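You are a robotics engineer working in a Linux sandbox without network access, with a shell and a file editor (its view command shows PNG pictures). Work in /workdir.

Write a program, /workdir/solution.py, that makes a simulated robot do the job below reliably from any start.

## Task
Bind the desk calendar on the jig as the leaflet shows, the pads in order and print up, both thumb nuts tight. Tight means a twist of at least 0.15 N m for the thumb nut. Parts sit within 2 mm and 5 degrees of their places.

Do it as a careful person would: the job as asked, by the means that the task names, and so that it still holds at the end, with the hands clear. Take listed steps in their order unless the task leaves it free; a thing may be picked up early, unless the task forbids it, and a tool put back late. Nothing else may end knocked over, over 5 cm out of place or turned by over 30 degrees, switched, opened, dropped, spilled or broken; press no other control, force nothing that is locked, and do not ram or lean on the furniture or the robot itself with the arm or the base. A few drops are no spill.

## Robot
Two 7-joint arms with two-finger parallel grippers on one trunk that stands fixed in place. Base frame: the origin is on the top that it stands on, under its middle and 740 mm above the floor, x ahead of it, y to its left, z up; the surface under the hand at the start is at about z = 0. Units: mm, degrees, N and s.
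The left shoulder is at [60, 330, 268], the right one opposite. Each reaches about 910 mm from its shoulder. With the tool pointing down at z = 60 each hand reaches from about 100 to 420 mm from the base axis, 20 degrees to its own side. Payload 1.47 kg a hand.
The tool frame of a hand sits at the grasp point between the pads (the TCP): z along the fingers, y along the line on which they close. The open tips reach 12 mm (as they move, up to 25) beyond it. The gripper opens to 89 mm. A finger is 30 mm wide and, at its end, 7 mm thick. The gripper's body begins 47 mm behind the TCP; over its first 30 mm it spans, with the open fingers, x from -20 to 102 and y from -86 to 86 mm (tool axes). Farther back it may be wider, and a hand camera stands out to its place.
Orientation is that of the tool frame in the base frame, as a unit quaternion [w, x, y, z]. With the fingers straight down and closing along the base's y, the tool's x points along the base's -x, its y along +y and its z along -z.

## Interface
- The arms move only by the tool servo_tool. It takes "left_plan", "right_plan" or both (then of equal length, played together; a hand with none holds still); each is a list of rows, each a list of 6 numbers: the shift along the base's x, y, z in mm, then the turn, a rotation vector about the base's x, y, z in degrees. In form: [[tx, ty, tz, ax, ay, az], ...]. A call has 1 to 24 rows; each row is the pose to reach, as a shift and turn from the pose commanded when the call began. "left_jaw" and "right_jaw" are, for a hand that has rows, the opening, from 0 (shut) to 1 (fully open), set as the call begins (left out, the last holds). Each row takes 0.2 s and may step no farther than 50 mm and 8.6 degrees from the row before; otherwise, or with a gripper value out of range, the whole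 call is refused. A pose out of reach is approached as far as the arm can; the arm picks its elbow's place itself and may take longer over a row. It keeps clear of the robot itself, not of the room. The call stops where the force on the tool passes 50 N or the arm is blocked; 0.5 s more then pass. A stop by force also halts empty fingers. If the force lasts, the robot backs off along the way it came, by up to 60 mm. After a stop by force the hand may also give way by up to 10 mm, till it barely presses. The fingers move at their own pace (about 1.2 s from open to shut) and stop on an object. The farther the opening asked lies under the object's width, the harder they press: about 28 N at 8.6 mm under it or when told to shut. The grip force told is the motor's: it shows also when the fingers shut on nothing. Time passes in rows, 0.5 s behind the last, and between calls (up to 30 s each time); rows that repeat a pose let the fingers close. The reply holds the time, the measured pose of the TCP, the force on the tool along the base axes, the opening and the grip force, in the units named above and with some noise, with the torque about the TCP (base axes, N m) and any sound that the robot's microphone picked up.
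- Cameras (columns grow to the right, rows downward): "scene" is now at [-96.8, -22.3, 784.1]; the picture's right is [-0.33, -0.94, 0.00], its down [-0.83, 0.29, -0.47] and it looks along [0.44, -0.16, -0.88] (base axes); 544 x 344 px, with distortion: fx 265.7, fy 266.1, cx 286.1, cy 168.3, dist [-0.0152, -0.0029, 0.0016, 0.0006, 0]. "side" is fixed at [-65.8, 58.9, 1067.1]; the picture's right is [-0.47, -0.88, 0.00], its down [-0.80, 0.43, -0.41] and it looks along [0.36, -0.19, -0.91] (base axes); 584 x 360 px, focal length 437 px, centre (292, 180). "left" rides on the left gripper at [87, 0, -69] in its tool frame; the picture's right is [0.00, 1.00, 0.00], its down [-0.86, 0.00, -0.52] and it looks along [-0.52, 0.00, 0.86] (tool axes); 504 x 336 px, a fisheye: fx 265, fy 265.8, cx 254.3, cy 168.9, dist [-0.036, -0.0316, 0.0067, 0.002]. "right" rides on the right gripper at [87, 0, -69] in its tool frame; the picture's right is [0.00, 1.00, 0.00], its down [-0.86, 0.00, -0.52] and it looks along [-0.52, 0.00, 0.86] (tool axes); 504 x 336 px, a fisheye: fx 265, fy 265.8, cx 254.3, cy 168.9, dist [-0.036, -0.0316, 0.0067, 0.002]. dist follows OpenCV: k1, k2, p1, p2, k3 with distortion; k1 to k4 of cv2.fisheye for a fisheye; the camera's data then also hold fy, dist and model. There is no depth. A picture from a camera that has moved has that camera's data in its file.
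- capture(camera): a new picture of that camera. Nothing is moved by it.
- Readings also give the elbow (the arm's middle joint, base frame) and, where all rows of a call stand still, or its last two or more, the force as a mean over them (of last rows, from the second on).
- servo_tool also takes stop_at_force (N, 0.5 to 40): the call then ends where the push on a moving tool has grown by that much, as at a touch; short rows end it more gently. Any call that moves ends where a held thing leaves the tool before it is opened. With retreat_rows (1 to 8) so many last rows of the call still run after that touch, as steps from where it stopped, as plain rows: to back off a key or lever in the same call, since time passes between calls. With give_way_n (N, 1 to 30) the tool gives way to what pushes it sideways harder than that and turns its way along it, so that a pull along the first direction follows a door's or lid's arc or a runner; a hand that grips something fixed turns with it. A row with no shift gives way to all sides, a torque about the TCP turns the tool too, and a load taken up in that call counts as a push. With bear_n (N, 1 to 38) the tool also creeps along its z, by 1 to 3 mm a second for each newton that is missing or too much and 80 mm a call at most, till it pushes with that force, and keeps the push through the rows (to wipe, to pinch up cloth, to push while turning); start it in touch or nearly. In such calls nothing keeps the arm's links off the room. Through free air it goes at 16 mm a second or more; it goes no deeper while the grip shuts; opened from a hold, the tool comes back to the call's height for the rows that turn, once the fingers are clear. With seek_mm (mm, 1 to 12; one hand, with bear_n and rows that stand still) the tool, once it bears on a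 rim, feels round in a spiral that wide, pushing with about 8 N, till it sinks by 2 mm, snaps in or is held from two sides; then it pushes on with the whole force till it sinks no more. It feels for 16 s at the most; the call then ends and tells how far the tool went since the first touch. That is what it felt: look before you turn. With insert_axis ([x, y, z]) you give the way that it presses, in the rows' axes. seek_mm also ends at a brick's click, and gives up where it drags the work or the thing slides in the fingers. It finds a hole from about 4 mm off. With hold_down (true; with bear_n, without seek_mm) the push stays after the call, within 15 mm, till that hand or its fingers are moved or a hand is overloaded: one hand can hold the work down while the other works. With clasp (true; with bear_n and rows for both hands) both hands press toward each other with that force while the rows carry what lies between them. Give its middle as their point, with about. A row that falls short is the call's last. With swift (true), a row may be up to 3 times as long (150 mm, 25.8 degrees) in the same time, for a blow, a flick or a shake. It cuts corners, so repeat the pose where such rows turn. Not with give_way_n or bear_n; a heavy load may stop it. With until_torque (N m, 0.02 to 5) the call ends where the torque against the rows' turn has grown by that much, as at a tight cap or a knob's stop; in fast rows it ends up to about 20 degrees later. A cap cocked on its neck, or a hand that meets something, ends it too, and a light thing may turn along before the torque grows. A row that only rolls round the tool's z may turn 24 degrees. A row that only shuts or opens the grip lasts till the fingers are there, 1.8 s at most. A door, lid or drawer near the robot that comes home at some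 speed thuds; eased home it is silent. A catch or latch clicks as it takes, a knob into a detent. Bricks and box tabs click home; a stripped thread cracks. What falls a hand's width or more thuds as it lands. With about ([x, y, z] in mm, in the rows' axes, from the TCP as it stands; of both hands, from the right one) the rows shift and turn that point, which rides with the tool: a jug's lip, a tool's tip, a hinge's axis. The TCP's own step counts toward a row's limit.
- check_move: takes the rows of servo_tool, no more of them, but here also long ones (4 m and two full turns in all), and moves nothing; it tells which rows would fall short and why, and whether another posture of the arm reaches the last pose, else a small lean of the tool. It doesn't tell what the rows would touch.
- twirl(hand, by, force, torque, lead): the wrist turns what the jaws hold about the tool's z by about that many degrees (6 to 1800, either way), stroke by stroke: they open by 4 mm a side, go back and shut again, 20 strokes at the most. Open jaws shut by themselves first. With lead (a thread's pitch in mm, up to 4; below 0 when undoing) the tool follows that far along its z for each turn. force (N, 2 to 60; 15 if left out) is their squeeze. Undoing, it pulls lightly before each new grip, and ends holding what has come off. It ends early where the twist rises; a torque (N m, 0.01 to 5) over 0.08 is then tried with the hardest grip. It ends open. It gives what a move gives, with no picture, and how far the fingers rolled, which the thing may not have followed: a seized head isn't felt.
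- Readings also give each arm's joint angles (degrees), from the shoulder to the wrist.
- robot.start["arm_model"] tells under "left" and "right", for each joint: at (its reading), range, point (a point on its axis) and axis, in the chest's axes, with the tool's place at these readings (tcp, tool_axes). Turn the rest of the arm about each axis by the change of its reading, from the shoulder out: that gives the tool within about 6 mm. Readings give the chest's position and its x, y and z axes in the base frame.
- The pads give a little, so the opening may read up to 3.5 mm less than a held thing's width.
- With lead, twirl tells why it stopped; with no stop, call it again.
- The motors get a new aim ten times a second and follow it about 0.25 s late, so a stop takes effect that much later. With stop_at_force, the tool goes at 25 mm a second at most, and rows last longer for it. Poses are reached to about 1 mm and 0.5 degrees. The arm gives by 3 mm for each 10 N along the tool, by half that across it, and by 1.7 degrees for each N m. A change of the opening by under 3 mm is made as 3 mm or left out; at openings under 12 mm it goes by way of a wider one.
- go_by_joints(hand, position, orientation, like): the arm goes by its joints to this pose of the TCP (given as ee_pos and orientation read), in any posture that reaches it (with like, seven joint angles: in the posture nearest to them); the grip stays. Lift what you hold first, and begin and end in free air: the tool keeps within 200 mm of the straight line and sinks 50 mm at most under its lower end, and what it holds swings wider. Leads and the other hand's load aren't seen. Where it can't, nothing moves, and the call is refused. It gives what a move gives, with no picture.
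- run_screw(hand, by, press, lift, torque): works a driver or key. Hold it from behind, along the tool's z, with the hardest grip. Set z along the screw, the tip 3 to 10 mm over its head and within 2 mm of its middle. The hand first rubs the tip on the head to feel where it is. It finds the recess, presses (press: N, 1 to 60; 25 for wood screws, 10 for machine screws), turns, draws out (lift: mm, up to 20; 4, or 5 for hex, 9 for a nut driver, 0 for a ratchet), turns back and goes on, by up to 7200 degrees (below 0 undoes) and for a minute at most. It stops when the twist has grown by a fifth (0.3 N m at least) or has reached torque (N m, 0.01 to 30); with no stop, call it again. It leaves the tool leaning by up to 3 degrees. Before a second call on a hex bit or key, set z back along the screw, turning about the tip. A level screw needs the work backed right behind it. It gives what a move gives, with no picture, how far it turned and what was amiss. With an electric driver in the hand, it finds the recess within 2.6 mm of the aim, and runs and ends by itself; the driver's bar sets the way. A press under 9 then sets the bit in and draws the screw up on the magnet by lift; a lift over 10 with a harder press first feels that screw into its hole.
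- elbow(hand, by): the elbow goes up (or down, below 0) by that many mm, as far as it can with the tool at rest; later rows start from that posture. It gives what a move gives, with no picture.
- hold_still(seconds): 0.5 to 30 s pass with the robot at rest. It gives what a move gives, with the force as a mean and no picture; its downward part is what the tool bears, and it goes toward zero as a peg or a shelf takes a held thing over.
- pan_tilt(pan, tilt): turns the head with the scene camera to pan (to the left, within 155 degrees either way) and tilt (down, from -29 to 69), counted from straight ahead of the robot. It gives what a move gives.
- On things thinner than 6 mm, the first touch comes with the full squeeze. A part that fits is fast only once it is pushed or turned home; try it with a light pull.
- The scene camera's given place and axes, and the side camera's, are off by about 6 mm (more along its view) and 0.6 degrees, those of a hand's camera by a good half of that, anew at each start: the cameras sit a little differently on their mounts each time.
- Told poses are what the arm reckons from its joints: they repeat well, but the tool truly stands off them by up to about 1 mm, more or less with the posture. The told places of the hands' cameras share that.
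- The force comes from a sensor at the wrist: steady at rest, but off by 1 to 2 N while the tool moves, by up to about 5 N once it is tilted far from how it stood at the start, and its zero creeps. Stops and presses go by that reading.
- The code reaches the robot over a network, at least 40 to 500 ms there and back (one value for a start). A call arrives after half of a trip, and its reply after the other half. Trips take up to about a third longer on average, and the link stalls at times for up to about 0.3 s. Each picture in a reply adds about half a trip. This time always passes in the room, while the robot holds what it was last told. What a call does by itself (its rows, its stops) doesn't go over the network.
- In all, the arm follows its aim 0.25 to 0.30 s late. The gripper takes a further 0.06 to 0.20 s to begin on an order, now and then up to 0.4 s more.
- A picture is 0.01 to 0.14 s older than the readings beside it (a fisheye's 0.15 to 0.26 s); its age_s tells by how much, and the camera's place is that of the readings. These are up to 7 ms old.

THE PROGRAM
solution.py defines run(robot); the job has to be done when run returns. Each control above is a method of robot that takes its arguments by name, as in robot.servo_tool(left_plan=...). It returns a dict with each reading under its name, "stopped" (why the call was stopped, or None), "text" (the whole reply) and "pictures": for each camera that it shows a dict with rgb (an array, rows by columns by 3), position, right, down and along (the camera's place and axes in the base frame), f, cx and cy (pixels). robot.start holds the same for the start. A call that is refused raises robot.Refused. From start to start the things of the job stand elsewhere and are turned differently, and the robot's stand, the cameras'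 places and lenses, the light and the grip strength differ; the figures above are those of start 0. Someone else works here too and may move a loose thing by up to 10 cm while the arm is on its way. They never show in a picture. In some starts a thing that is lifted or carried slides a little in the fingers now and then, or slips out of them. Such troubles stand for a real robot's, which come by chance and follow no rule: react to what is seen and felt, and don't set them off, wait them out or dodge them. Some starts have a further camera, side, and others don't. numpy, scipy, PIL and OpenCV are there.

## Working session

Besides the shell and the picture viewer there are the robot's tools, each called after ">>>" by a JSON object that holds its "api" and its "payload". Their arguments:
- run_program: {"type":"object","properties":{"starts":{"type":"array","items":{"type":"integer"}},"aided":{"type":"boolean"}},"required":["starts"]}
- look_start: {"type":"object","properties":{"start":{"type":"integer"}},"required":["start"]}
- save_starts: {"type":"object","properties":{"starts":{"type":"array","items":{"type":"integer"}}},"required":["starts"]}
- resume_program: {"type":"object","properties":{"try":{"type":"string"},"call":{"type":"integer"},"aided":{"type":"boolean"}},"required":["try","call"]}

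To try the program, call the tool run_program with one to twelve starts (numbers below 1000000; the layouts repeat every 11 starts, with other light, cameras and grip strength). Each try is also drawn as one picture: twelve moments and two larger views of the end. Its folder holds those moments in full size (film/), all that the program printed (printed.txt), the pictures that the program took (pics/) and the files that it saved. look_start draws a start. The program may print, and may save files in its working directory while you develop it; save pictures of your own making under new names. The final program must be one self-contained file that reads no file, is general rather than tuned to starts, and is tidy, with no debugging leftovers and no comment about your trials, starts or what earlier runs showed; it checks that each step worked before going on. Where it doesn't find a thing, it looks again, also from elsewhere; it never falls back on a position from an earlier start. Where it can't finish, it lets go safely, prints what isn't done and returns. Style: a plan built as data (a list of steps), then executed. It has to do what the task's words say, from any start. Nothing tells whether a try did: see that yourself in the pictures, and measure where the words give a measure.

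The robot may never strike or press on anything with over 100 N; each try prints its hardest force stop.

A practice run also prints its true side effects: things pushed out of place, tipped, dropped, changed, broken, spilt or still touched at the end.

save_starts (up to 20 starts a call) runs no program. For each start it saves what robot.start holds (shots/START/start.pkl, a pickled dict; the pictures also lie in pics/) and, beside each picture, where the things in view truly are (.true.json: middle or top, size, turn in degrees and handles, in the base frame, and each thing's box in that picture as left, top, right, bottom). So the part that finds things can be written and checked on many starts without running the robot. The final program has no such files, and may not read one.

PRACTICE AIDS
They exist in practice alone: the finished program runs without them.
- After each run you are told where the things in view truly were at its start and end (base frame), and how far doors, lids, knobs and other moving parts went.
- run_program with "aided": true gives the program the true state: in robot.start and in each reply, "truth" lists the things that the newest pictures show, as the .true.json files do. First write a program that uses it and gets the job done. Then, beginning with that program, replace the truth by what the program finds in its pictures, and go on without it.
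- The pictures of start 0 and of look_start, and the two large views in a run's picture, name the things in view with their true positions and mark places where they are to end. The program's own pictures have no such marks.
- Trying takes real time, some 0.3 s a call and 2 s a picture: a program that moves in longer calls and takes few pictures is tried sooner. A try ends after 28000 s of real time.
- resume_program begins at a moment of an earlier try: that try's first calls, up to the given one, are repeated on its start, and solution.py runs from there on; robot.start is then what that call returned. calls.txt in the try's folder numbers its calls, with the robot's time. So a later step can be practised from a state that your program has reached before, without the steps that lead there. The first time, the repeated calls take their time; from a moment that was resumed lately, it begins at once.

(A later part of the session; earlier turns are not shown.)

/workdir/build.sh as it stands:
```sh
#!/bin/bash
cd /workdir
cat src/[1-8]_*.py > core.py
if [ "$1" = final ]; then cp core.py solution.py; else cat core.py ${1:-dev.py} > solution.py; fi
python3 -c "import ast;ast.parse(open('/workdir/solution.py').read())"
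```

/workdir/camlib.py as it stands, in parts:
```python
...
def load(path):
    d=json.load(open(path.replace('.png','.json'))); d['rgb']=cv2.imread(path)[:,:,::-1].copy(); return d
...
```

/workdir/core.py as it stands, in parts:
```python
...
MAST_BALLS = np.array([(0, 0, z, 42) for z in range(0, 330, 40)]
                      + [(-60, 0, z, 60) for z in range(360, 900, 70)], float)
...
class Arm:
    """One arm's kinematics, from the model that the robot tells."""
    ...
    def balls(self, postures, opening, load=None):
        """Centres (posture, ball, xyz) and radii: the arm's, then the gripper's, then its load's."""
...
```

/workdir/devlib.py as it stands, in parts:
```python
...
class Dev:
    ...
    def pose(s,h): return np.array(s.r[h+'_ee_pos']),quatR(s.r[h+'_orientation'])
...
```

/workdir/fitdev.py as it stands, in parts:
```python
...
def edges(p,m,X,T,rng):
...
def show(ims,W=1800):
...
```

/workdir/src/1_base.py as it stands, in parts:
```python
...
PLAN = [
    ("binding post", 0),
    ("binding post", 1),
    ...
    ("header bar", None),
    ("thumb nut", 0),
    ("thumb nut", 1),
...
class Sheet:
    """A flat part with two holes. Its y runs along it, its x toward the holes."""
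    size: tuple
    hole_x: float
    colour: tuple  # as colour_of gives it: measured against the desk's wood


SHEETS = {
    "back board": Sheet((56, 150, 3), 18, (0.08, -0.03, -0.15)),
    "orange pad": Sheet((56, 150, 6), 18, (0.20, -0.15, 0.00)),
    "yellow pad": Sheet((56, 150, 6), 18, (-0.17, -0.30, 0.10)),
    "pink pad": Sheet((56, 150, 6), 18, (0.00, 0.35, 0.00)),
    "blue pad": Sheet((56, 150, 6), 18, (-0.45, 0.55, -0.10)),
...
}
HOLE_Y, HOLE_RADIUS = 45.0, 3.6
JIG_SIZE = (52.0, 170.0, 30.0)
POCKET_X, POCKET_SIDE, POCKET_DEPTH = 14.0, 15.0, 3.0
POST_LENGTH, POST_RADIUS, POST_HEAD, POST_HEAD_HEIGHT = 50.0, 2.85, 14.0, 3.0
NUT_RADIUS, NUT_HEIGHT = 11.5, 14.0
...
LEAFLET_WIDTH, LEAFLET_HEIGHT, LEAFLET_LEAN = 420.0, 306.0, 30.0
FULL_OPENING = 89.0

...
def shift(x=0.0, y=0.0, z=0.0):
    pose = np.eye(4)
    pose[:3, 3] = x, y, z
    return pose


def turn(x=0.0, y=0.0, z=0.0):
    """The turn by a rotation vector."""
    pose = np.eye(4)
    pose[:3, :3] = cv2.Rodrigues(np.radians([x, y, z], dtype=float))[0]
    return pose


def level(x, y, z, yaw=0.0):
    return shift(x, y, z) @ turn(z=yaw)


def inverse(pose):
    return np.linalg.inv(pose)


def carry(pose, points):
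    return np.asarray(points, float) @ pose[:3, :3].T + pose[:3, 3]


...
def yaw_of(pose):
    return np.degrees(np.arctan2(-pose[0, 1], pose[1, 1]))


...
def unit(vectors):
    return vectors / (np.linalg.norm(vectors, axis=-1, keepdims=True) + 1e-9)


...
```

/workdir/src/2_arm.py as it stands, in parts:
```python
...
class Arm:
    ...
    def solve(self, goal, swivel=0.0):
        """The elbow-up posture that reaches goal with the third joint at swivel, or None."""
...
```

View /tmp/m.png

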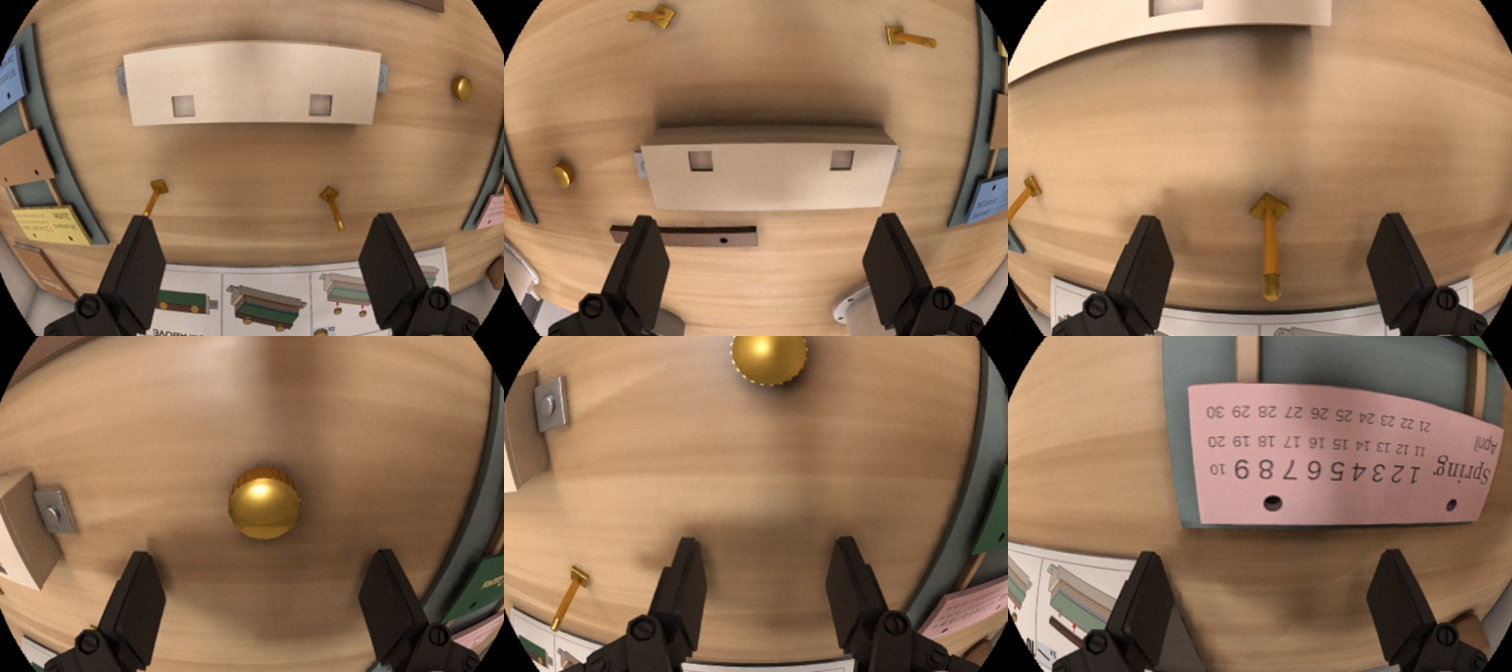

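>>> {"api": "save_starts", "payload": {"starts": [11,12,13,14,15,16,17,18,19,20,21,22,23,24,25,26,27,28,29,30]}}

```text
shots/11: start.pkl, pics/000_scene.true.json, pics/000_right.true.json, pics/000_left.true.json, pics/000_side.true.json
shots/12: start.pkl, pics/000_scene.true.json, pics/000_right.true.json, pics/000_left.true.json, pics/000_side.true.json
shots/13: start.pkl, pics/000_scene.true.json, pics/000_right.true.json, pics/000_left.true.json, pics/000_side.true.json
shots/14: start.pkl, pics/000_scene.true.json, pics/000_right.true.json, pics/000_left.true.json, pics/000_side.true.json
shots/15: start.pkl, pics/000_scene.true.json, pics/000_right.true.json, pics/000_left.true.json, pics/000_side.true.json
shots/16: start.pkl, pics/000_scene.true.json, pics/000_right.true.json, pics/000_left.true.json, pics/000_side.true.json
shots/17: start.pkl, pics/000_scene.true.json, pics/000_right.true.json, pics/000_left.true.json, pics/000_side.true.json
shots/18: start.pkl, pics/000_scene.true.json, pics/000_right.true.json, pics/000_left.true.json, pics/000_side.true.json
shots/19: start.pkl, pics/000_scene.true.json, pics/000_right.true.json, pics/000_left.true.json, pics/000_side.true.json
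shots/20: start.pkl, pics/000_scene.true.json, pics/000_right.true.json, pics/000_left.true.json, pics/000_side.true.json
shots/21: start.pkl, pics/000_scene.true.json, pics/000_right.true.json, pics/000_left.true.json, pics/000_side.true.json
shots/22: start.pkl, pics/000_scene.true.json, pics/000_right.true.json, pics/000_left.true.json, pics/000_side.true.json
shots/23: start.pkl, pics/000_scene.true.json, pics/000_right.true.json, pics/000_left.true.json, pics/000_side.true.json
shots/24: start.pkl, pics/000_scene.true.json, pics/000_right.true.json, pics/000_left.true.json, pics/000_side.true.json
shots/25: start.pkl, pics/000_scene.true.json, pics/000_right.true.json, pics/000_left.true.json, pics/000_side.true.json
shots/26: start.pkl, pics/000_scene.true.json, pics/000_right.true.json, pics/000_left.true.json, pics/000_side.true.json
shots/27: start.pkl, pics/000_scene.true.json, pics/000_right.true.json, pics/000_left.true.json, pics/000_side.true.json
shots/28: start.pkl, pics/000_scene.true.json, pics/000_right.true.json, pics/000_left.true.json, pics/000_side.true.json
shots/29: start.pkl, pics/000_scene.true.json, pics/000_right.true.json, pics/000_left.true.json, pics/000_side.true.json
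shots/30: start.pkl, pics/000_scene.true.json, pics/000_right.true.json, pics/000_left.true.json, pics/000_side.true.json
```

```bash
cd /workdir; python3 - <<'E'
import pickle,json
for i in range(0,11):
    S=pickle.load(open(f'shots/{i}/start.pkl','rb'))
    print(i,S['left_ee_pos'],S['left_joint angles'],S['right_ee_pos'],S['right_joint angles'],list(S['pictures']),S['head pan, tilt'])
print(S.keys()); print({k:v for k,v in S['pictures']['scene'].items() if k!='rgb'})
print(open('shots/0/pics/000_scene.true.json').read()[:700])
E
```

```text
0 [457.1, -72.2, 224.7] [32.5, 19.1, 15.2, 93.6, -5.3, 68.0, -131.1] [363.9, -534.7, 355.4] [-56.6, -22.8, 17.8, 117.3, 6.8, 84.6, 139.2] ['scene', 'right', 'left', 'side'] [-19.4, 62.0]
1 [462.2, -17.5, 306.3] [25.4, 10.8, 17.3, 91.3, -3.3, 78.4, -136.9] [152.5, -608.8, 340.5] [-87.5, -36.9, 11.0, 130.2, 6.5, 86.1, 100.9] ['scene', 'right', 'left', 'side'] [-5.1, 63.8]
2 [462.7, -15.3, 281.1] [25.0, 10.6, 17.3, 95.7, -3.3, 74.2, -137.1] [364.0, -535.5, 355.0] [-56.6, -22.7, 17.8, 117.2, 6.7, 84.6, 139.3] ['scene', 'right', 'left', 'side'] [-14.2, 60.4]
3 [387.1, -61.7, 300.4] [45.1, 6.1, 5.3, 97.7, -0.5, 76.3, -129.4] [378.5, -527.3, 339.4] [-57.9, -21.9, 21.2, 118.7, 7.8, 81.9, 140.7] ['scene', 'right', 'left', 'side'] [-3.6, 63.6]
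4 [461.1, -40.8, 225.0] [35.7, 14.8, 8.0, 98.9, -2.2, 66.4, -135.7] [436.3, -454.7, 268.2] [-70.2, -22.9, 45.0, 125.7, 16.9, 71.6, 147.0] ['scene', 'right', 'left', 'side'] [-7.2, 61.3]
5 [390.1, -29.9, 303.6] [43.3, 1.8, 4.3, 102.4, -0.1, 75.9, -132.6] [380.3, -515.1, 342.2] [-64.9, -24.2, 27.6, 118.7, 11.0, 83.3, 139.2] ['scene', 'right', 'left', 'side'] [-15.6, 63.2]
6 [457.1, -73.8, 225.5] [32.2, 19.2, 15.7, 93.3, -5.5, 68.1, -130.9] [428.1, -476.7, 310.0] [-65.5, -21.0, 37.0, 119.8, 12.7, 77.5, 146.8] ['scene', 'right', 'left', 'side'] [-12.9, 60.9]
7 [458.7, -58.9, 260.9] [40.4, 16.0, 4.6, 91.3, -1.3, 72.8, -134.8] [411.4, -481.7, 267.5] [-66.6, -23.5, 37.4, 128.4, 14.9, 71.1, 143.6] ['scene', 'right', 'left', 'side'] [-13.4, 62.7]
8 [459.4, -60.6, 225.3] [37.1, 17.3, 8.4, 95.5, -2.6, 67.3, -133.7] [381.9, -497.3, 327.9] [-63.2, -26.4, 28.3, 122.4, 12.3, 81.4, 140.7] ['scene', 'right', 'left', 'side'] [-10.2, 61.8]
9 [386.1, -63.7, 326.4] [45.8, 6.4, 4.9, 93.1, -0.5, 80.5, -129.3] [377.6, -517.5, 315.6] [-57.4, -23.5, 22.0, 123.7, 8.8, 78.4, 141.1] ['scene', 'right', 'left', 'side'] [-13.3, 58.5]
10 [385.7, -69.7, 308.9] [46.0, 7.2, 5.3, 95.0, -0.7, 77.8, -128.6] [421.6, -449.8, 331.6] [-61.9, -24.2, 35.0, 118.7, 13.8, 81.8, 148.7] ['scene', 'right', 'left', 'side'] [-16.6, 61.4]
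dict_keys(['stopped', 'text', 'time', 'left_ee_pos', 'left_orientation', 'left_force', 'left_moment', 'left_opening', 'left_grip_force', 'left_joint angles', 'left_elbow', 'right_ee_pos', 'right_orientation', 'right_force', 'right_moment', 'right_opening', 'right_grip_force', 'right_joint angles', 'right_elbow', 'chest position', 'chest axes', 'head pan, tilt', 'pictures', 'arm_model'])
{'position': array([-95. , -19.3, 784.8]), 'right': array([-0.285 , -0.9585,  0.    ]), 'down': array([-0.8414,  0.2501, -0.4791]), 'along': array([ 0.4592, -0.1365, -0.8778]), 'f': 298.1, 'cx': 286.1, 'cy': 168.3, 'fy': 298.6, 'dist': array([-0.0152, -0.0029,  0.0016,  0.0006,  0.    ]), 'model': 'radial', 'age_s': 0.047}
{"time_s": 0.0, "things": [{"name": "back board", "centre": [345.0, -456.0, 19.0], "size": [150.0, 56.0, 3.0], "yaw": -83.0, "tilt": 0, "foot_top_z": [17.0, 20.0], "box": [335, 117, 377, 143]}, {"name": "orange pad", "centre": [241.0, 215.0, 20.0], "size": [150.0, 56.0, 6.0], "yaw": -91.0, "tilt": 0, "foot_top_z": [17.0, 23.0], "box": [144, 204, 198, 238]}, {"name": "yellow pad", "centre": [437.0, -444.0, 20.0], "size": [150.0, 56.0, 6.0], "yaw": -83.0, "tilt": 0, "foot_top_z": [17.0, 23.0], "box": [322, 99, 365, 125]}, {"name": "pink pad", "centre": [427.0, 212.0, 20.0], "size": [150.0, 56.0, 6.0], "yaw": -91.0, "tilt": 0, "foot_top_z": [17.0, 23.0], "box": [139, 154, 187, 183]}, {"name": "
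```

```bash
cd /workdir; cat > src/3_view.py <<'E'


# ---------------------------------------------------------------- pictures

class View:
    """One picture with its camera. mount corrects the camera's told place, in its own axes."""

    def __init__(self, picture, robot_balls, mount=(0.0,) * 6):
        axes = np.array([picture["right"], picture["down"], picture["along"]]).T
        self.told = shift(*picture["position"])
        self.told[:3, :3] = Rotation.from_matrix(axes).as_matrix()
        self.camera = self.told @ small_motion(mount)
        self.focal = np.array([picture["f"], picture.get("fy", picture["f"])])
        self.centre = np.array([picture["cx"], picture["cy"]])
        self.fisheye = picture.get("model") == "fisheye"
        self.lens = np.array(picture.get("dist", np.zeros(5)), float)
        self.rgb = np.asarray(picture["rgb"], np.float32)
        height, width = self.rgb.shape[:2]
        pixels = np.stack(np.meshgrid(np.arange(1.5, width, 4), np.arange(1.5, height, 4)), axis=-1)
        rays = self.rays(pixels)
        free = self.free_of(rays, *robot_balls)
        if self.fisheye:
            free &= np.linalg.norm(pixels - self.centre, axis=-1) < 0.95 * self.focal[0]
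        self.free = cv2.resize(np.float32(free), (width, height), interpolation=cv2.INTER_NEAREST)
        tone = np.log(self.rgb + 6)
        colour = np.dstack([tone[..., 0] - tone[..., 1], tone[..., 2] - tone[..., 1], tone[..., 1]])
        coarse = cv2.resize(colour, free.shape[::-1], interpolation=cv2.INTER_AREA)
        self.colour = colour - np.float32(wood_among(coarse[free & (rays[..., 2] < -0.5)]))

    def free_of(self, rays, centres, radii):
        """Which rays pass all these balls."""
        offsets = centres - self.camera[:3, 3]
        distances = np.linalg.norm(offsets, axis=1)
        ahead = distances > radii + 10
        grazing = np.sqrt(1 - (radii[ahead] / distances[ahead]) ** 2)
        hit = (rays @ unit(offsets[ahead]).T > grazing).any(axis=-1)
        return cv2.dilate(np.uint8(hit), np.ones((3, 3))) == 0

    def project(self, points, camera=None):
        seen = carry(inverse(self.camera if camera is None else camera), points)
        x, y, z = seen[..., 0], seen[..., 1], seen[..., 2]
        if self.fisheye:
            radius = np.hypot(x, y) + 1e-9
            angle = np.minimum(np.arctan2(radius, z), 1.3)
            scale = angle * np.polyval([*self.lens[::-1], 1], angle ** 2) / radius
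            x, y = x * scale, y * scale
        else:
            k1, k2, p1, p2, k3 = self.lens
            x, y = x / np.maximum(z, 1), y / np.maximum(z, 1)
            r2 = np.minimum(x * x + y * y, 4)
            scale = np.polyval([k3, k2, k1, 1], r2)
            x, y = (x * scale + 2 * p1 * x * y + p2 * (r2 + 2 * x * x),
                    y * scale + 2 * p2 * x * y + p1 * (r2 + 2 * y * y))
        return np.stack([x, y], axis=-1) * self.focal + self.centre

    def rays(self, pixels):
        plain = ((np.asarray(pixels, float) - self.centre) / self.focal).reshape(-1, 1, 2)
        undistort = cv2.fisheye.undistortPoints if self.fisheye else cv2.undistortPoints
        straight = undistort(plain, np.eye(3), self.lens).reshape(np.shape(pixels))
        return unit(np.insert(straight, 2, 1.0, axis=-1)) @ self.camera[:3, :3].T

    def on_level(self, pixels, z):
        """The points at height z that these pixels show."""
        rays, eye = self.rays(pixels), self.camera[:3, 3]
        return eye + rays * (z - eye[2]) / np.minimum(rays[..., 2:], -0.02)

    def shows(self, points):
        """The share of these points that lie in the picture, with no part of the robot before them."""
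        return float(np.mean(sample(self.free, self.project(np.atleast_2d(points))) > 0.5))

    def likeness(self, colour):
        """For each pixel, from 0 to 1, how much it is like this colour."""
        return np.exp(-0.5 * (((self.colour - np.float32(colour)) / np.float32(COLOUR_SPREAD)) ** 2).sum(axis=-1))


def small_motion(step):
    return shift(*step[:3]) @ turn(*step[3:])


def sample(image, pixels, order=cv2.INTER_LINEAR):
    """The image's values at these pixels; zero outside it."""
    places = np.float32(pixels).reshape(len(pixels), -1, 2)
    return cv2.remap(image, places, None, order).reshape(pixels.shape[:-1] + image.shape[2:])


def wood_among(colours):
    """The colour of the desk's wood: the commonest one near that of wood in white light."""
    wood = np.array([*WOOD, 5.0])
    for width in (0.16, 0.1, 0.07, 0.05):
        near = colours[np.linalg.norm(colours[:, :2] - wood[:2], axis=1) < width]
        if len(near) > 50:
            wood = np.median(near, axis=0)
    return wood
E
sed -i 's/^FULL_OPENING = 89.0/FULL_OPENING = 89.0\nWOOD = (0.26, -0.32)\nCOLOUR_SPREAD = (0.09, 0.12, 0.4)/' src/1_base.py; ./build.sh final
cat > t1.py <<'E'
from core import *
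import pickle,json,core
np.set_printoptions(precision=2,suppress=True,linewidth=200)
def start_view(i,cam):
    S=pickle.load(open(f'shots/{i}/start.pkl','rb'))
    if cam not in S['pictures']: return None,S
    C=[MAST_BALLS[:,:3]];R=[MAST_BALLS[:,3]]
    for h in('left','right'):
        c,r=Arm(h,S).balls(S[h+'_joint angles'],89); C.append(c[0]);R.append(r)
    return View(S['pictures'][cam],(np.vstack(C),np.concatenate(R))),S
def truth(i):
    T={}
    import glob
    for f in glob.glob(f'shots/{i%11}/pics/*.true.json'):
        for t in json.load(open(f))['things']: T[(t['name'],tuple(t['centre']))]=t
    return list(T.values())
def jigof(i): return level(*( (236,-123.5) if i%11==3 else (336,-173.5) if i%11>5 else (286,-173.5)),0)
if __name__=='__main__':
    st={}
    w0=core.wood_among
    def w(c): r=w0(c); st.setdefault('wood',[]).append(r); return r
    core.wood_among=w
    for i in range(31):
        for cam in('scene','left','right'):
            v,S=start_view(i,cam)
            g=np.stack(np.meshgrid(np.linspace(-1,1,7),np.linspace(-1,1,15)),-1).reshape(-1,2)
            items=[(t['name'],level(*t['centre'][:2],t['foot_top_z'][1],t['yaw']+90),(t['size'][1],t['size'][0])) for t in truth(i) if t['name'] in SHEETS]+[('jig',jigof(i)@shift(z=30),(52,170))]
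            for n,p,s in items:
                X=carry(p,np.c_[g*np.array(s)*0.3,g[:,0]*0])
                if v.shows(X)>0.9: st.setdefault(n+' '+('scene' if cam=='scene' else 'hand'),[]).append(np.median(sample(v.colour,v.project(X)),axis=0))
    for k in sorted(st): a=np.array(st[k]); print(k.ljust(20),len(a),np.median(a,0),a.std(0),a.min(0),a.max(0))
    ims=[]
    for i,cam in((3,'scene'),(14,'left'),(20,'right')):
        v,S=start_view(i,cam); im=v.rgb.copy(); im[v.free<.5]=im[v.free<.5]*.5+[100,0,0]; ims.append(im[:336,:504])
    cv2.imwrite('/tmp/m.png',np.hstack(ims)[...,::-1])
E
python3 t1.py
```

```text
back board hand      41 [ 0.04 -0.01 -0.1 ] [0.01 0.01 0.07] [ 0.03 -0.07 -0.41] [ 0.09  0.   -0.03]
blue pad hand        5 [-0.38  0.48 -0.  ] [0.01 0.01 0.04] [-0.4   0.48 -0.08] [-0.36  0.51  0.03]
green cover hand     22 [-0.51  0.   -0.34] [0.02 0.02 0.11] [-0.54 -0.03 -0.57] [-0.46  0.03 -0.17]
jig hand             40 [-0.13  0.18  0.44] [0.01 0.01 0.04] [-0.15  0.16  0.37] [-0.11  0.2   0.51]
orange pad hand      8 [ 0.16 -0.13 -0.12] [0.01 0.01 0.08] [ 0.14 -0.14 -0.24] [ 0.17 -0.12  0.02]
pink pad hand        31 [0.02 0.26 0.07] [0.01 0.01 0.07] [ 0.    0.23 -0.11] [0.05 0.29 0.2 ]
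wood                 93 [ 0.25 -0.29  4.82] [0.03 0.04 0.11] [ 0.12 -0.37  4.62] [ 0.33 -0.19  5.04]
yellow pad hand      56 [-0.1  -0.18  0.27] [0.01 0.01 0.06] [-0.11 -0.23  0.07] [-0.07 -0.16  0.39][ WARN:0@2.916] global loadsave.cpp:1063 imwrite_ Unsupported depth image for selected encoder is fallbacked to CV_8U.
```

View /tmp/m.png

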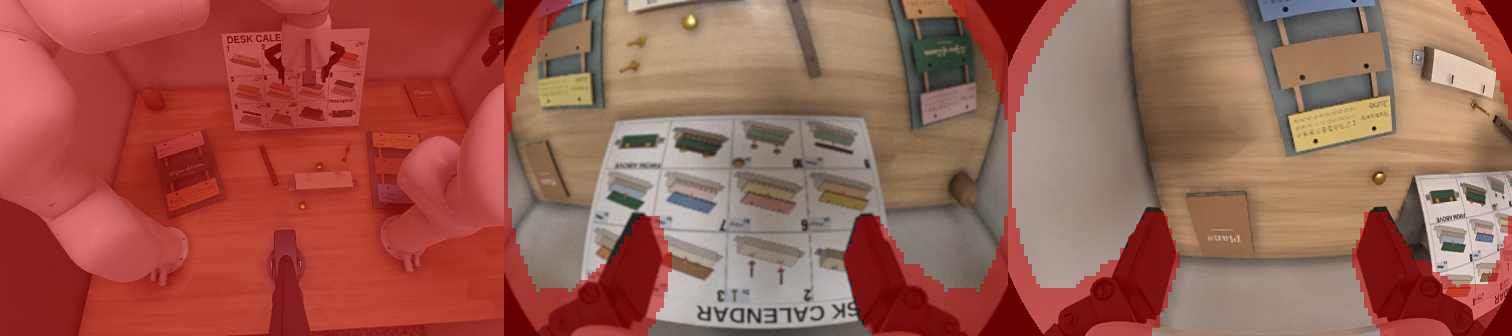

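```bash
cd /workdir; cat > src/4_find.py <<'E'


# ---------------------------------------------------------------- finding things in a picture

def rectangle(width, length, z, x=0.0, y=0.0):
    return np.array([(x + a * width / 2, y + b * length / 2, z) for a, b in ((-1, -1), (1, -1), (1, 1), (-1, 1))])


def ring(radius, z, x=0.0, y=0.0):
    angles = np.radians(np.arange(0, 360, 10))
    return np.c_[x + radius * np.cos(angles), y + radius * np.sin(angles), np.full(len(angles), z)]


def shape_of(name):
    """The convex bodies whose outline shows this thing, and the openings in its top."""
    if name == "jig":
        return [rectangle(*JIG_SIZE)], [rectangle(POCKET_SIDE, POCKET_SIDE, JIG_SIZE[2], POCKET_X, y)
                                        for y in (-HOLE_Y, HOLE_Y)]
    if name == "binding post":
        head = [rectangle(POST_HEAD, POST_HEAD, z) for z in (0, POST_HEAD_HEIGHT)]
        shaft = [ring(POST_RADIUS, POST_HEAD_HEIGHT), ring(POST_RADIUS, POST_LENGTH - 2),
                 ring(POST_RADIUS - 1, POST_LENGTH)]
        return [np.vstack(head), np.vstack(shaft)], []
    if name == "thumb nut":
        return [np.vstack([ring(NUT_RADIUS, 0), ring(NUT_RADIUS, NUT_HEIGHT)])], []
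    sheet = SHEETS[name]
    return [rectangle(*sheet.size)], [ring(HOLE_RADIUS, sheet.size[2], sheet.hole_x, y) for y in (-HOLE_Y, HOLE_Y)]


SHAPES = {name: shape_of(name) for name in ["jig", "binding post", "thumb nut", *SHEETS]}


def outline(view, name, pose):
    """Points on the thing's visible edges in its own frame, with their outward directions in the
    picture, and whether each lies on an opening."""
    def flat(points):
        seen = carry(inverse(view.camera) @ pose, points)
        return seen[:, :2] / np.maximum(seen[:, 2:], 1)

    bodies, openings = SHAPES[name]
    hulls = [body[cv2.convexHull(np.float32(flat(body)), returnPoints=False)[:, 0]] for body in bodies + openings]
    found = []
    for index, hull in enumerate(hulls):
        sides = np.roll(hull, -1, axis=0) - hull
        pixels = view.project(carry(pose, np.vstack([hull, hull[:1]])))
        run = np.r_[0, np.cumsum(np.linalg.norm(np.diff(pixels, axis=0), axis=1) + 1e-6)]
        count = int(np.clip(run[-1] / 2, 12, 140))
        along = np.interp((np.arange(count) + 0.5) * run[-1] / count, run, np.arange(len(run)))
        side = along.astype(int)
        points = hull[side] + sides[side] * (along - side)[:, None]
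        ahead = unit(view.project(carry(pose, points + 0.1 * unit(sides[side]))) - view.project(carry(pose, points)))
        opening = index >= len(bodies)
        keep = np.ones(count, bool)
        for other in hulls[:len(bodies)]:
            if other is not hull and not opening:
                border = np.float32(flat(other))
                keep &= [cv2.pointPolygonTest(border, tuple(point), False) < 0 for point in flat(points)]
        outward = ahead[:, ::-1] * ((-1, 1) if opening else (1, -1))
        found.append((points[keep], outward[keep], np.full(keep.sum(), opening)))
    return [np.concatenate(column) for column in zip(*found)]


def edges_near(view, image, pixels, outward, reach):
    """The edge within reach of each pixel: how far outward it lies, and how strong it is. In an
    image of one channel, only a fall counts as an edge."""
    steps = np.arange(-reach - 1, reach + 1.01, 0.25)
    line = pixels[:, None] + steps[:, None] * outward[:, None]
    across = (outward[:, ::-1] * (1, -1))[:, None]
    profile = sum(sample(image, line + k * across, cv2.INTER_CUBIC) for k in (-1, 0, 1)) / 3
    fall = profile[:, :-6] - profile[:, 6:]
    strength = fall if image.ndim == 2 else np.linalg.norm(fall, axis=2)
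    steps = steps[3:-3]
    peak = np.clip((strength * np.exp(-0.5 * (steps / reach) ** 2)).argmax(axis=1), 1, len(steps) - 2)
    before, at, after = (strength[np.arange(len(pixels)), peak + k] for k in (-1, 0, 1))
    offset = steps[peak] + 0.25 * np.clip(0.5 * (before - after) / np.minimum(before - 2 * at + after, -1e-6), -1, 1)
    return offset, np.where(np.abs(offset) < reach, at, 0)


@dataclass
class Sighting:
    """A thing's pose as fitted to a picture, and the edges that bear it out."""
    pose: np.ndarray
    shown: float        # the share of its outline that the picture shows
    support: float      # the share of that where an edge lies as it should
    openings: float     # the same for the openings in its top
    points: np.ndarray
    pixels: np.ndarray
    outward: np.ndarray


def fit(view, name, pose, freedom, reach=8.0):
    """Lays the thing's outline on the picture's edges. freedom tells, along and round its own
    axes, how far from pose it may well be."""
    freedom = np.array(freedom, float)
    rough, fine = (view.brass, view.brass) if name in BRASS else (view.likeness(COLOURS[name]), view.balanced)
    values = np.zeros(6)
    for span in (reach, reach / 2, 2.5, 1.5, 1.5):
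        now = pose @ small_motion(values * freedom)
        points, outward, opening = outline(view, name, now)
        pixels = view.project(carry(now, points))
        shown = sample(view.free, pixels) > 0.5
        offset, strength = edges_near(view, rough if span > 2.5 else fine, pixels, outward, span)
        used = shown & (strength > EDGE)
        pixels += offset[:, None] * outward

        def misses(values):
            placed = carry(pose @ small_motion(values * freedom), points)
            return ((view.project(placed) - pixels) * outward).sum(axis=1)

        scale = max(0.3, span / 4)
        for _ in range(6):
            miss = misses(values)
            slope = np.array([misses(values + 1e-3 * step) - miss for step in np.eye(6)]).T / 1e-3
            weighted = slope.T * used / (scale ** 2 + miss ** 2) / 4
            values -= np.linalg.solve(weighted @ slope + np.eye(6), weighted @ miss + values)
    good = used & (np.abs(misses(values)) < 0.9)
    support, openings = (good[part].sum() / max(shown[part].sum(), 1) for part in (~opening, opening))
    return Sighting(pose @ small_motion(values * freedom), shown[~opening].mean(), support, openings,
                    points[good], pixels[good], outward[good])


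def best_places(view, colour, z, inside, around, region, cell, yaws, count=3):
    """The level poses in region (x, y, reach) where the top view at height z shows this colour
    inside a shape, another one around it and an edge between them; the best come first."""
    x, y, reach = region
    local = np.arange(-260, 261, cell)
    radius = max(np.hypot(*np.meshgrid(local, local))[around(*np.meshgrid(local, local))]) // cell + 1
    local = np.arange(-radius, radius + 1) * cell
    steps = np.arange(-(reach // cell) - radius, reach // cell + radius + 1) * cell
    pixels = view.project(np.stack(np.meshgrid(x + steps, y + steps, z, indexing="ij"), axis=-1)[:, :, 0])
    free = sample(view.free, pixels)
    like = (sample(view.likeness(colour), pixels) - 0.5) * free
    rim = cv2.morphologyEx(sample(view.balanced, pixels), cv2.MORPH_GRADIENT, np.ones((3, 3))).max(axis=2)
    rim = np.minimum(rim / 0.2, 1) * free
    scores = []
    for yaw in np.radians(yaws):
        u = local[:, None] * np.cos(yaw) + local * np.sin(yaw)
        v = local * np.cos(yaw) - local[:, None] * np.sin(yaw)
        within, outside = np.float32(inside(u, v)), np.float32(around(u, v) & ~inside(u, v))
        border = cv2.dilate(within, np.ones((3, 3))) * outside
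        core = cv2.erode(within, np.ones((5, 5)))
        score = cv2.filter2D(like, -1, within / within.sum() - outside / outside.sum())
        score += 0.3 * cv2.filter2D(rim, -1, border / border.sum() - 0.5 * core / core.sum())
        scores.append(score[int(radius):-int(radius), int(radius):-int(radius)])
    scores, steps, places = np.array(scores), steps[int(radius):-int(radius)], []
    for _ in range(count):
        k, i, j = np.unravel_index(scores.argmax(), scores.shape)
        places.append((scores[k, i, j], level(x + steps[i], y + steps[j], z, yaws[k])))
        scores[:, np.hypot(steps[:, None] - steps[i], steps - steps[j]) < 30] = -1
    return places


def find_flat(view, name, z, region, cell=2.5):
    """A sighting of the jig or of a sheet that lies in region with its underside near z, or None."""
    width, length, height = JIG_SIZE if name == "jig" else SHEETS[name].size
    places = best_places(view, COLOURS[name], z + height,
                         lambda u, v: (np.abs(u) <= width / 2) & (np.abs(v) <= length / 2),
                         lambda u, v: (np.abs(u) <= width / 2 + 10) & (np.abs(v) <= length / 2 + 10),
                         region, cell, np.arange(-90, 90, 4))
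    freedom = (10, 10, 5, 0, 0, 10)
    sightings = [fit(view, name, place @ level(0, 0, -height, way), freedom, 5)
                 for score, place in places if score > 0.15 for way in (0, 180)]
    sightings = [seen for seen in sightings if seen.shown > 0.5 and seen.support > 0.6]
    return max(sightings, key=lambda seen: seen.support + seen.openings, default=None)


def find_leaflet(view, jig):
    """The pose of the middle of the leaflet's lower edge, or None."""
    half = LEAFLET_WIDTH / 2
    (score, pose), = best_places(
        view, COLOURS["leaflet"], 8.0, lambda u, v: (u >= 0) & (u <= 36) & (np.abs(v) <= half),
        lambda u, v: (u >= -12) & (u <= 36) & (np.abs(v) <= half + 30),
        (jig[0, 3] + 200, jig[1, 3] + 80, 240), 4.0, np.arange(-20, 21, 2), 1)
    return pose @ shift(z=-8) if score > 0.35 else None
E
python3 - <<'E'
import re
s=open('/workdir/src/3_view.py').read()
s=s.replace('''        self.colour = colour - np.float32(wood_among(coarse[free & (rays[..., 2] < -0.5)]))
''','''        self.colour = colour - np.float32(wood_among(coarse[free & (rays[..., 2] < -0.5)]))
        self.balanced = np.exp(self.colour[..., 2:] + np.insert(self.colour[..., :2], 1, 0, axis=-1))
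        self.brass = self.balanced @ np.float32([0.5, 0.5, -1])
''').replace('0.95 * self.focal','0.98 * self.focal')
s=s.replace('''        self.rgb = np.asarray(picture["rgb"], np.float32)
''','''        self.rgb = np.asarray(picture["rgb"], np.float32)
''')
open('/workdir/src/3_view.py','w').write(s)
s=open('/workdir/src/1_base.py').read()
a=s.index('SHEETS = {'); b=s.index('HOLE_Y, HOLE_RADIUS')
s=s[:a]+'''CARD, PAD = Sheet((56, 150, 3), 18), Sheet((56, 150, 6), 18)
SHEETS = {"back board": CARD, "orange pad": PAD, "yellow pad": PAD, "pink pad": PAD, "blue pad": PAD,
          "green cover": CARD, "header bar": Sheet((18, 150, 9), 0)}
BRASS = ("binding post", "thumb nut")
# Colours as the logarithms of red over green, of blue over green and of green, less the wood's.
COLOURS = {
    "back board": (0.04, -0.01, -0.1),
    "orange pad": (0.16, -0.13, -0.1),
    "yellow pad": (-0.1, -0.18, 0.25),
    "pink pad": (0.02, 0.26, 0.07),
    "blue pad": (-0.38, 0.48, 0.0),
    "green cover": (-0.53, 0.0, -0.45),
    "header bar": (0.03, 0.15, -0.6),
    "jig": (-0.13, 0.18, 0.44),
    "leaflet": (-0.22, 0.25, 0.35),
}
'''+s[b:]
s=s.replace("    colour: tuple  # as colour_of gives it: measured against the desk's wood\n","")
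s=s.replace('WOOD = (0.26, -0.32)','EDGE = 0.05\nWOOD = (0.25, -0.29)')
open('/workdir/src/1_base.py','w').write(s)
s=open('/workdir/t1.py').read()
s=s.replace('C=[MAST_BALLS[:,:3]];R=[MAST_BALLS[:,3]]','C=[MAST_BALLS[:9,:3]];R=[MAST_BALLS[:9,3]]')
open('/workdir/t1.py','w').write(s)
E
./build.sh final; python3 t1.py 2>/dev/null | grep scene
cat > t2.py <<'E'
from t1 import *
import time
for i in range(31):
    v,S=start_view(i,'scene'); t=time.time()
    s=find_flat(v,'jig',0,(300,-100,400),4.0); t1=time.time()-t
    if s is None: print(i,'none'); continue
    L=find_leaflet(v,s.pose); tl=[x for x in truth(i) if x['name']=='leaflet'][0]
    print(i,s.pose[:3,3]-jigof(i)[:3,3],round(yaw_of(s.pose),1),np.round([s.shown,s.support,s.openings],2),None if L is None else (L[:2,3]-tl['centre'][:2],round(yaw_of(L))),tl['yaw'],round(t1,2),round(time.time()-t-t1,2))
E
python3 t2.py
```

```text
back board scene     7 [-0.11  0.13 -0.15] [0.1  0.12 0.34] [-0.22 -0.   -0.21] [0.03 0.31 0.67]
green cover scene    31 [-0.44  0.01 -0.39] [0.04 0.02 0.1 ] [-0.5  -0.05 -0.7 ] [-0.37  0.04 -0.25]
jig scene            31 [-0.12  0.16  0.33] [0.   0.01 0.03] [-0.13  0.15  0.28] [-0.11  0.17  0.38]
orange pad scene     31 [ 0.14 -0.11 -0.07] [0.02 0.02 0.12] [ 0.12 -0.16 -0.32] [ 0.19 -0.1   0.07]
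pink pad scene       31 [ 0.03  0.25 -0.03] [0.01 0.01 0.07] [ 0.02  0.22 -0.15] [0.06 0.27 0.15]
yellow pad scene     30 [-0.09 -0.2   0.16] [0.01 0.06 0.06] [-0.13 -0.22  0.02] [-0.08  0.1   0.25]
0 [-0.75  8.27  1.16] 0.8 [1.   1.   0.75] (array([-97.75,  12.77]), 0) -90.0 1.08 0.25
1 [ 3.05  4.13 -1.  ] 0.9 [1.   0.98 0.54] (array([-99.95,   0.63]), 4) -88.0 1.01 0.23
2 [-2.04 -0.58 -3.39] -0.0 [1.   1.   0.62] (array([-105.04,   -0.08]), 0) -90.0 0.94 0.23
3 [ -4.5  -13.71   3.76] -0.6 [1.   1.   0.62] (array([-97.5 , -17.21]), 0) -90.0 0.94 0.23
4 [3.12 6.91 0.01] 0.3 [1.   1.   0.54] (array([-97.88,   7.41]), -2) -91.0 0.96 0.26
5 [-7.47 14.36 -1.57] 0.2 [1.   1.   0.54] (array([-112.47,   13.86]), 2) -88.0 1.06 0.23
6 [ 4.9   5.52 -2.31] -0.7 [1.   1.   0.67] (array([-95.1 ,  -2.98]), 4) -86.0 1.07 0.24
7 [-7.84  3.31  1.06] -0.6 [1.   1.   0.67] (array([-104.84,   -0.19]), 0) -90.0 1.09 0.24
8 [ 9.23 -4.07  4.56] 0.4 [1.   1.   0.58] (array([-82.77,  -3.57]), 0) -90.0 1.06 0.26
9 [11.16 -7.34  5.93] -0.4 [1.   1.   0.58] (array([-78.84,  -6.84]), 2) -89.0 1.04 0.26
10 [-2.12  0.58 -0.13] -0.5 [1.   1.   0.62] (array([-99.12,   1.08]), 0) -90.0 1.08 0.28
11 [-7.95 12.4  -1.3 ] 0.0 [1.   1.   0.38] (array([-108.95,   12.9 ]), 0) -90.0 1.05 0.26
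12 [ 2.16 -0.57  2.54] -0.7 [1.   1.   0.58] (array([-92.84,  -4.07]), 2) -88.0 1.03 0.24
13 [4.13 2.82 0.94] 0.6 [1.   1.   0.54] (array([-90.87,   3.32]), 0) -90.0 1.08 0.26
14 [ 0.02 -6.18  7.93] 0.1 [1.   1.   0.67] (array([-88.98,  -5.68]), 0) -90.0 1.04 0.26
15 [2.34 3.04 3.9 ] -0.2 [1.   1.   0.46] (array([-90.66,   3.54]), -2) -91.0 1.07 0.26
16 [ 2.74 -3.12  0.08] -1.0 [1.   0.98 0.54] (array([-98.26, -11.62]), 2) -88.0 1.12 0.24
17 [-12.31   7.33  -2.31] -0.3 [1.   1.   0.75] (array([-116.31,    2.83]), 4) -86.0 1.05 0.24
18 [12.1   9.91 -2.07] 0.1 [1.   1.   0.58] (array([-88.9 ,  10.41]), 0) -90.0 1.05 0.24
19 [-1.51  0.94  3.11] 0.3 [1.   1.   0.58] (array([-97.51,   1.44]), 0) -90.0 1.11 0.29
20 [12.97 -2.22  7.42] -0.3 [1.   1.   0.88] (array([-77.03,  -1.72]), 2) -89.0 1.08 0.26
21 [-0.2   1.17  4.37] 0.3 [1.   1.   0.67] (array([-93.2 ,   1.67]), 0) -90.0 1.02 0.25
22 [-0.78  0.93  2.8 ] -0.2 [1.   1.   0.46] (array([-97.78,   1.43]), 0) -90.0 1.09 0.24
23 [-1.02 -1.54  2.28] -0.1 [1.   1.   0.67] (array([-96.02,  -5.04]), 2) -88.0 1.04 0.25
24 [ 6.74 -4.85 -0.16] -0.1 [1.   1.   0.67] (array([-92.26,  -8.35]), 0) -90.0 1.06 0.26
25 [-5.68 -0.14  2.8 ] -0.3 [1.   1.   0.46] (array([-102.68,    0.36]), 0) -90.0 1.05 0.25
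26 [ 8.06 -0.53  1.72] 0.4 [1.   1.   0.46] (array([-88.94,  -0.03]), 0) -91.0 1.08 0.25
27 [ 0.54 -0.09  0.82] 0.3 [1.   0.99 0.79] (array([-96.46,  -0.59]), 2) -88.0 1.11 0.3
28 [-9.73  0.16 -0.42] -0.2 [1.   1.   0.58] (array([-109.73,   -8.34]), 4) -86.0 1.18 0.26
29 [-6.1  -8.39  0.05] 0.6 [1.   1.   0.62] (array([-107.1 ,   -3.89]), 0) -90.0 1.06 0.24
30 [ 6.23  2.02 -1.61] -0.3 [1.   1.   0.58] (array([-93.77,   2.52]), 0) -90.0 1.0 0.25
```

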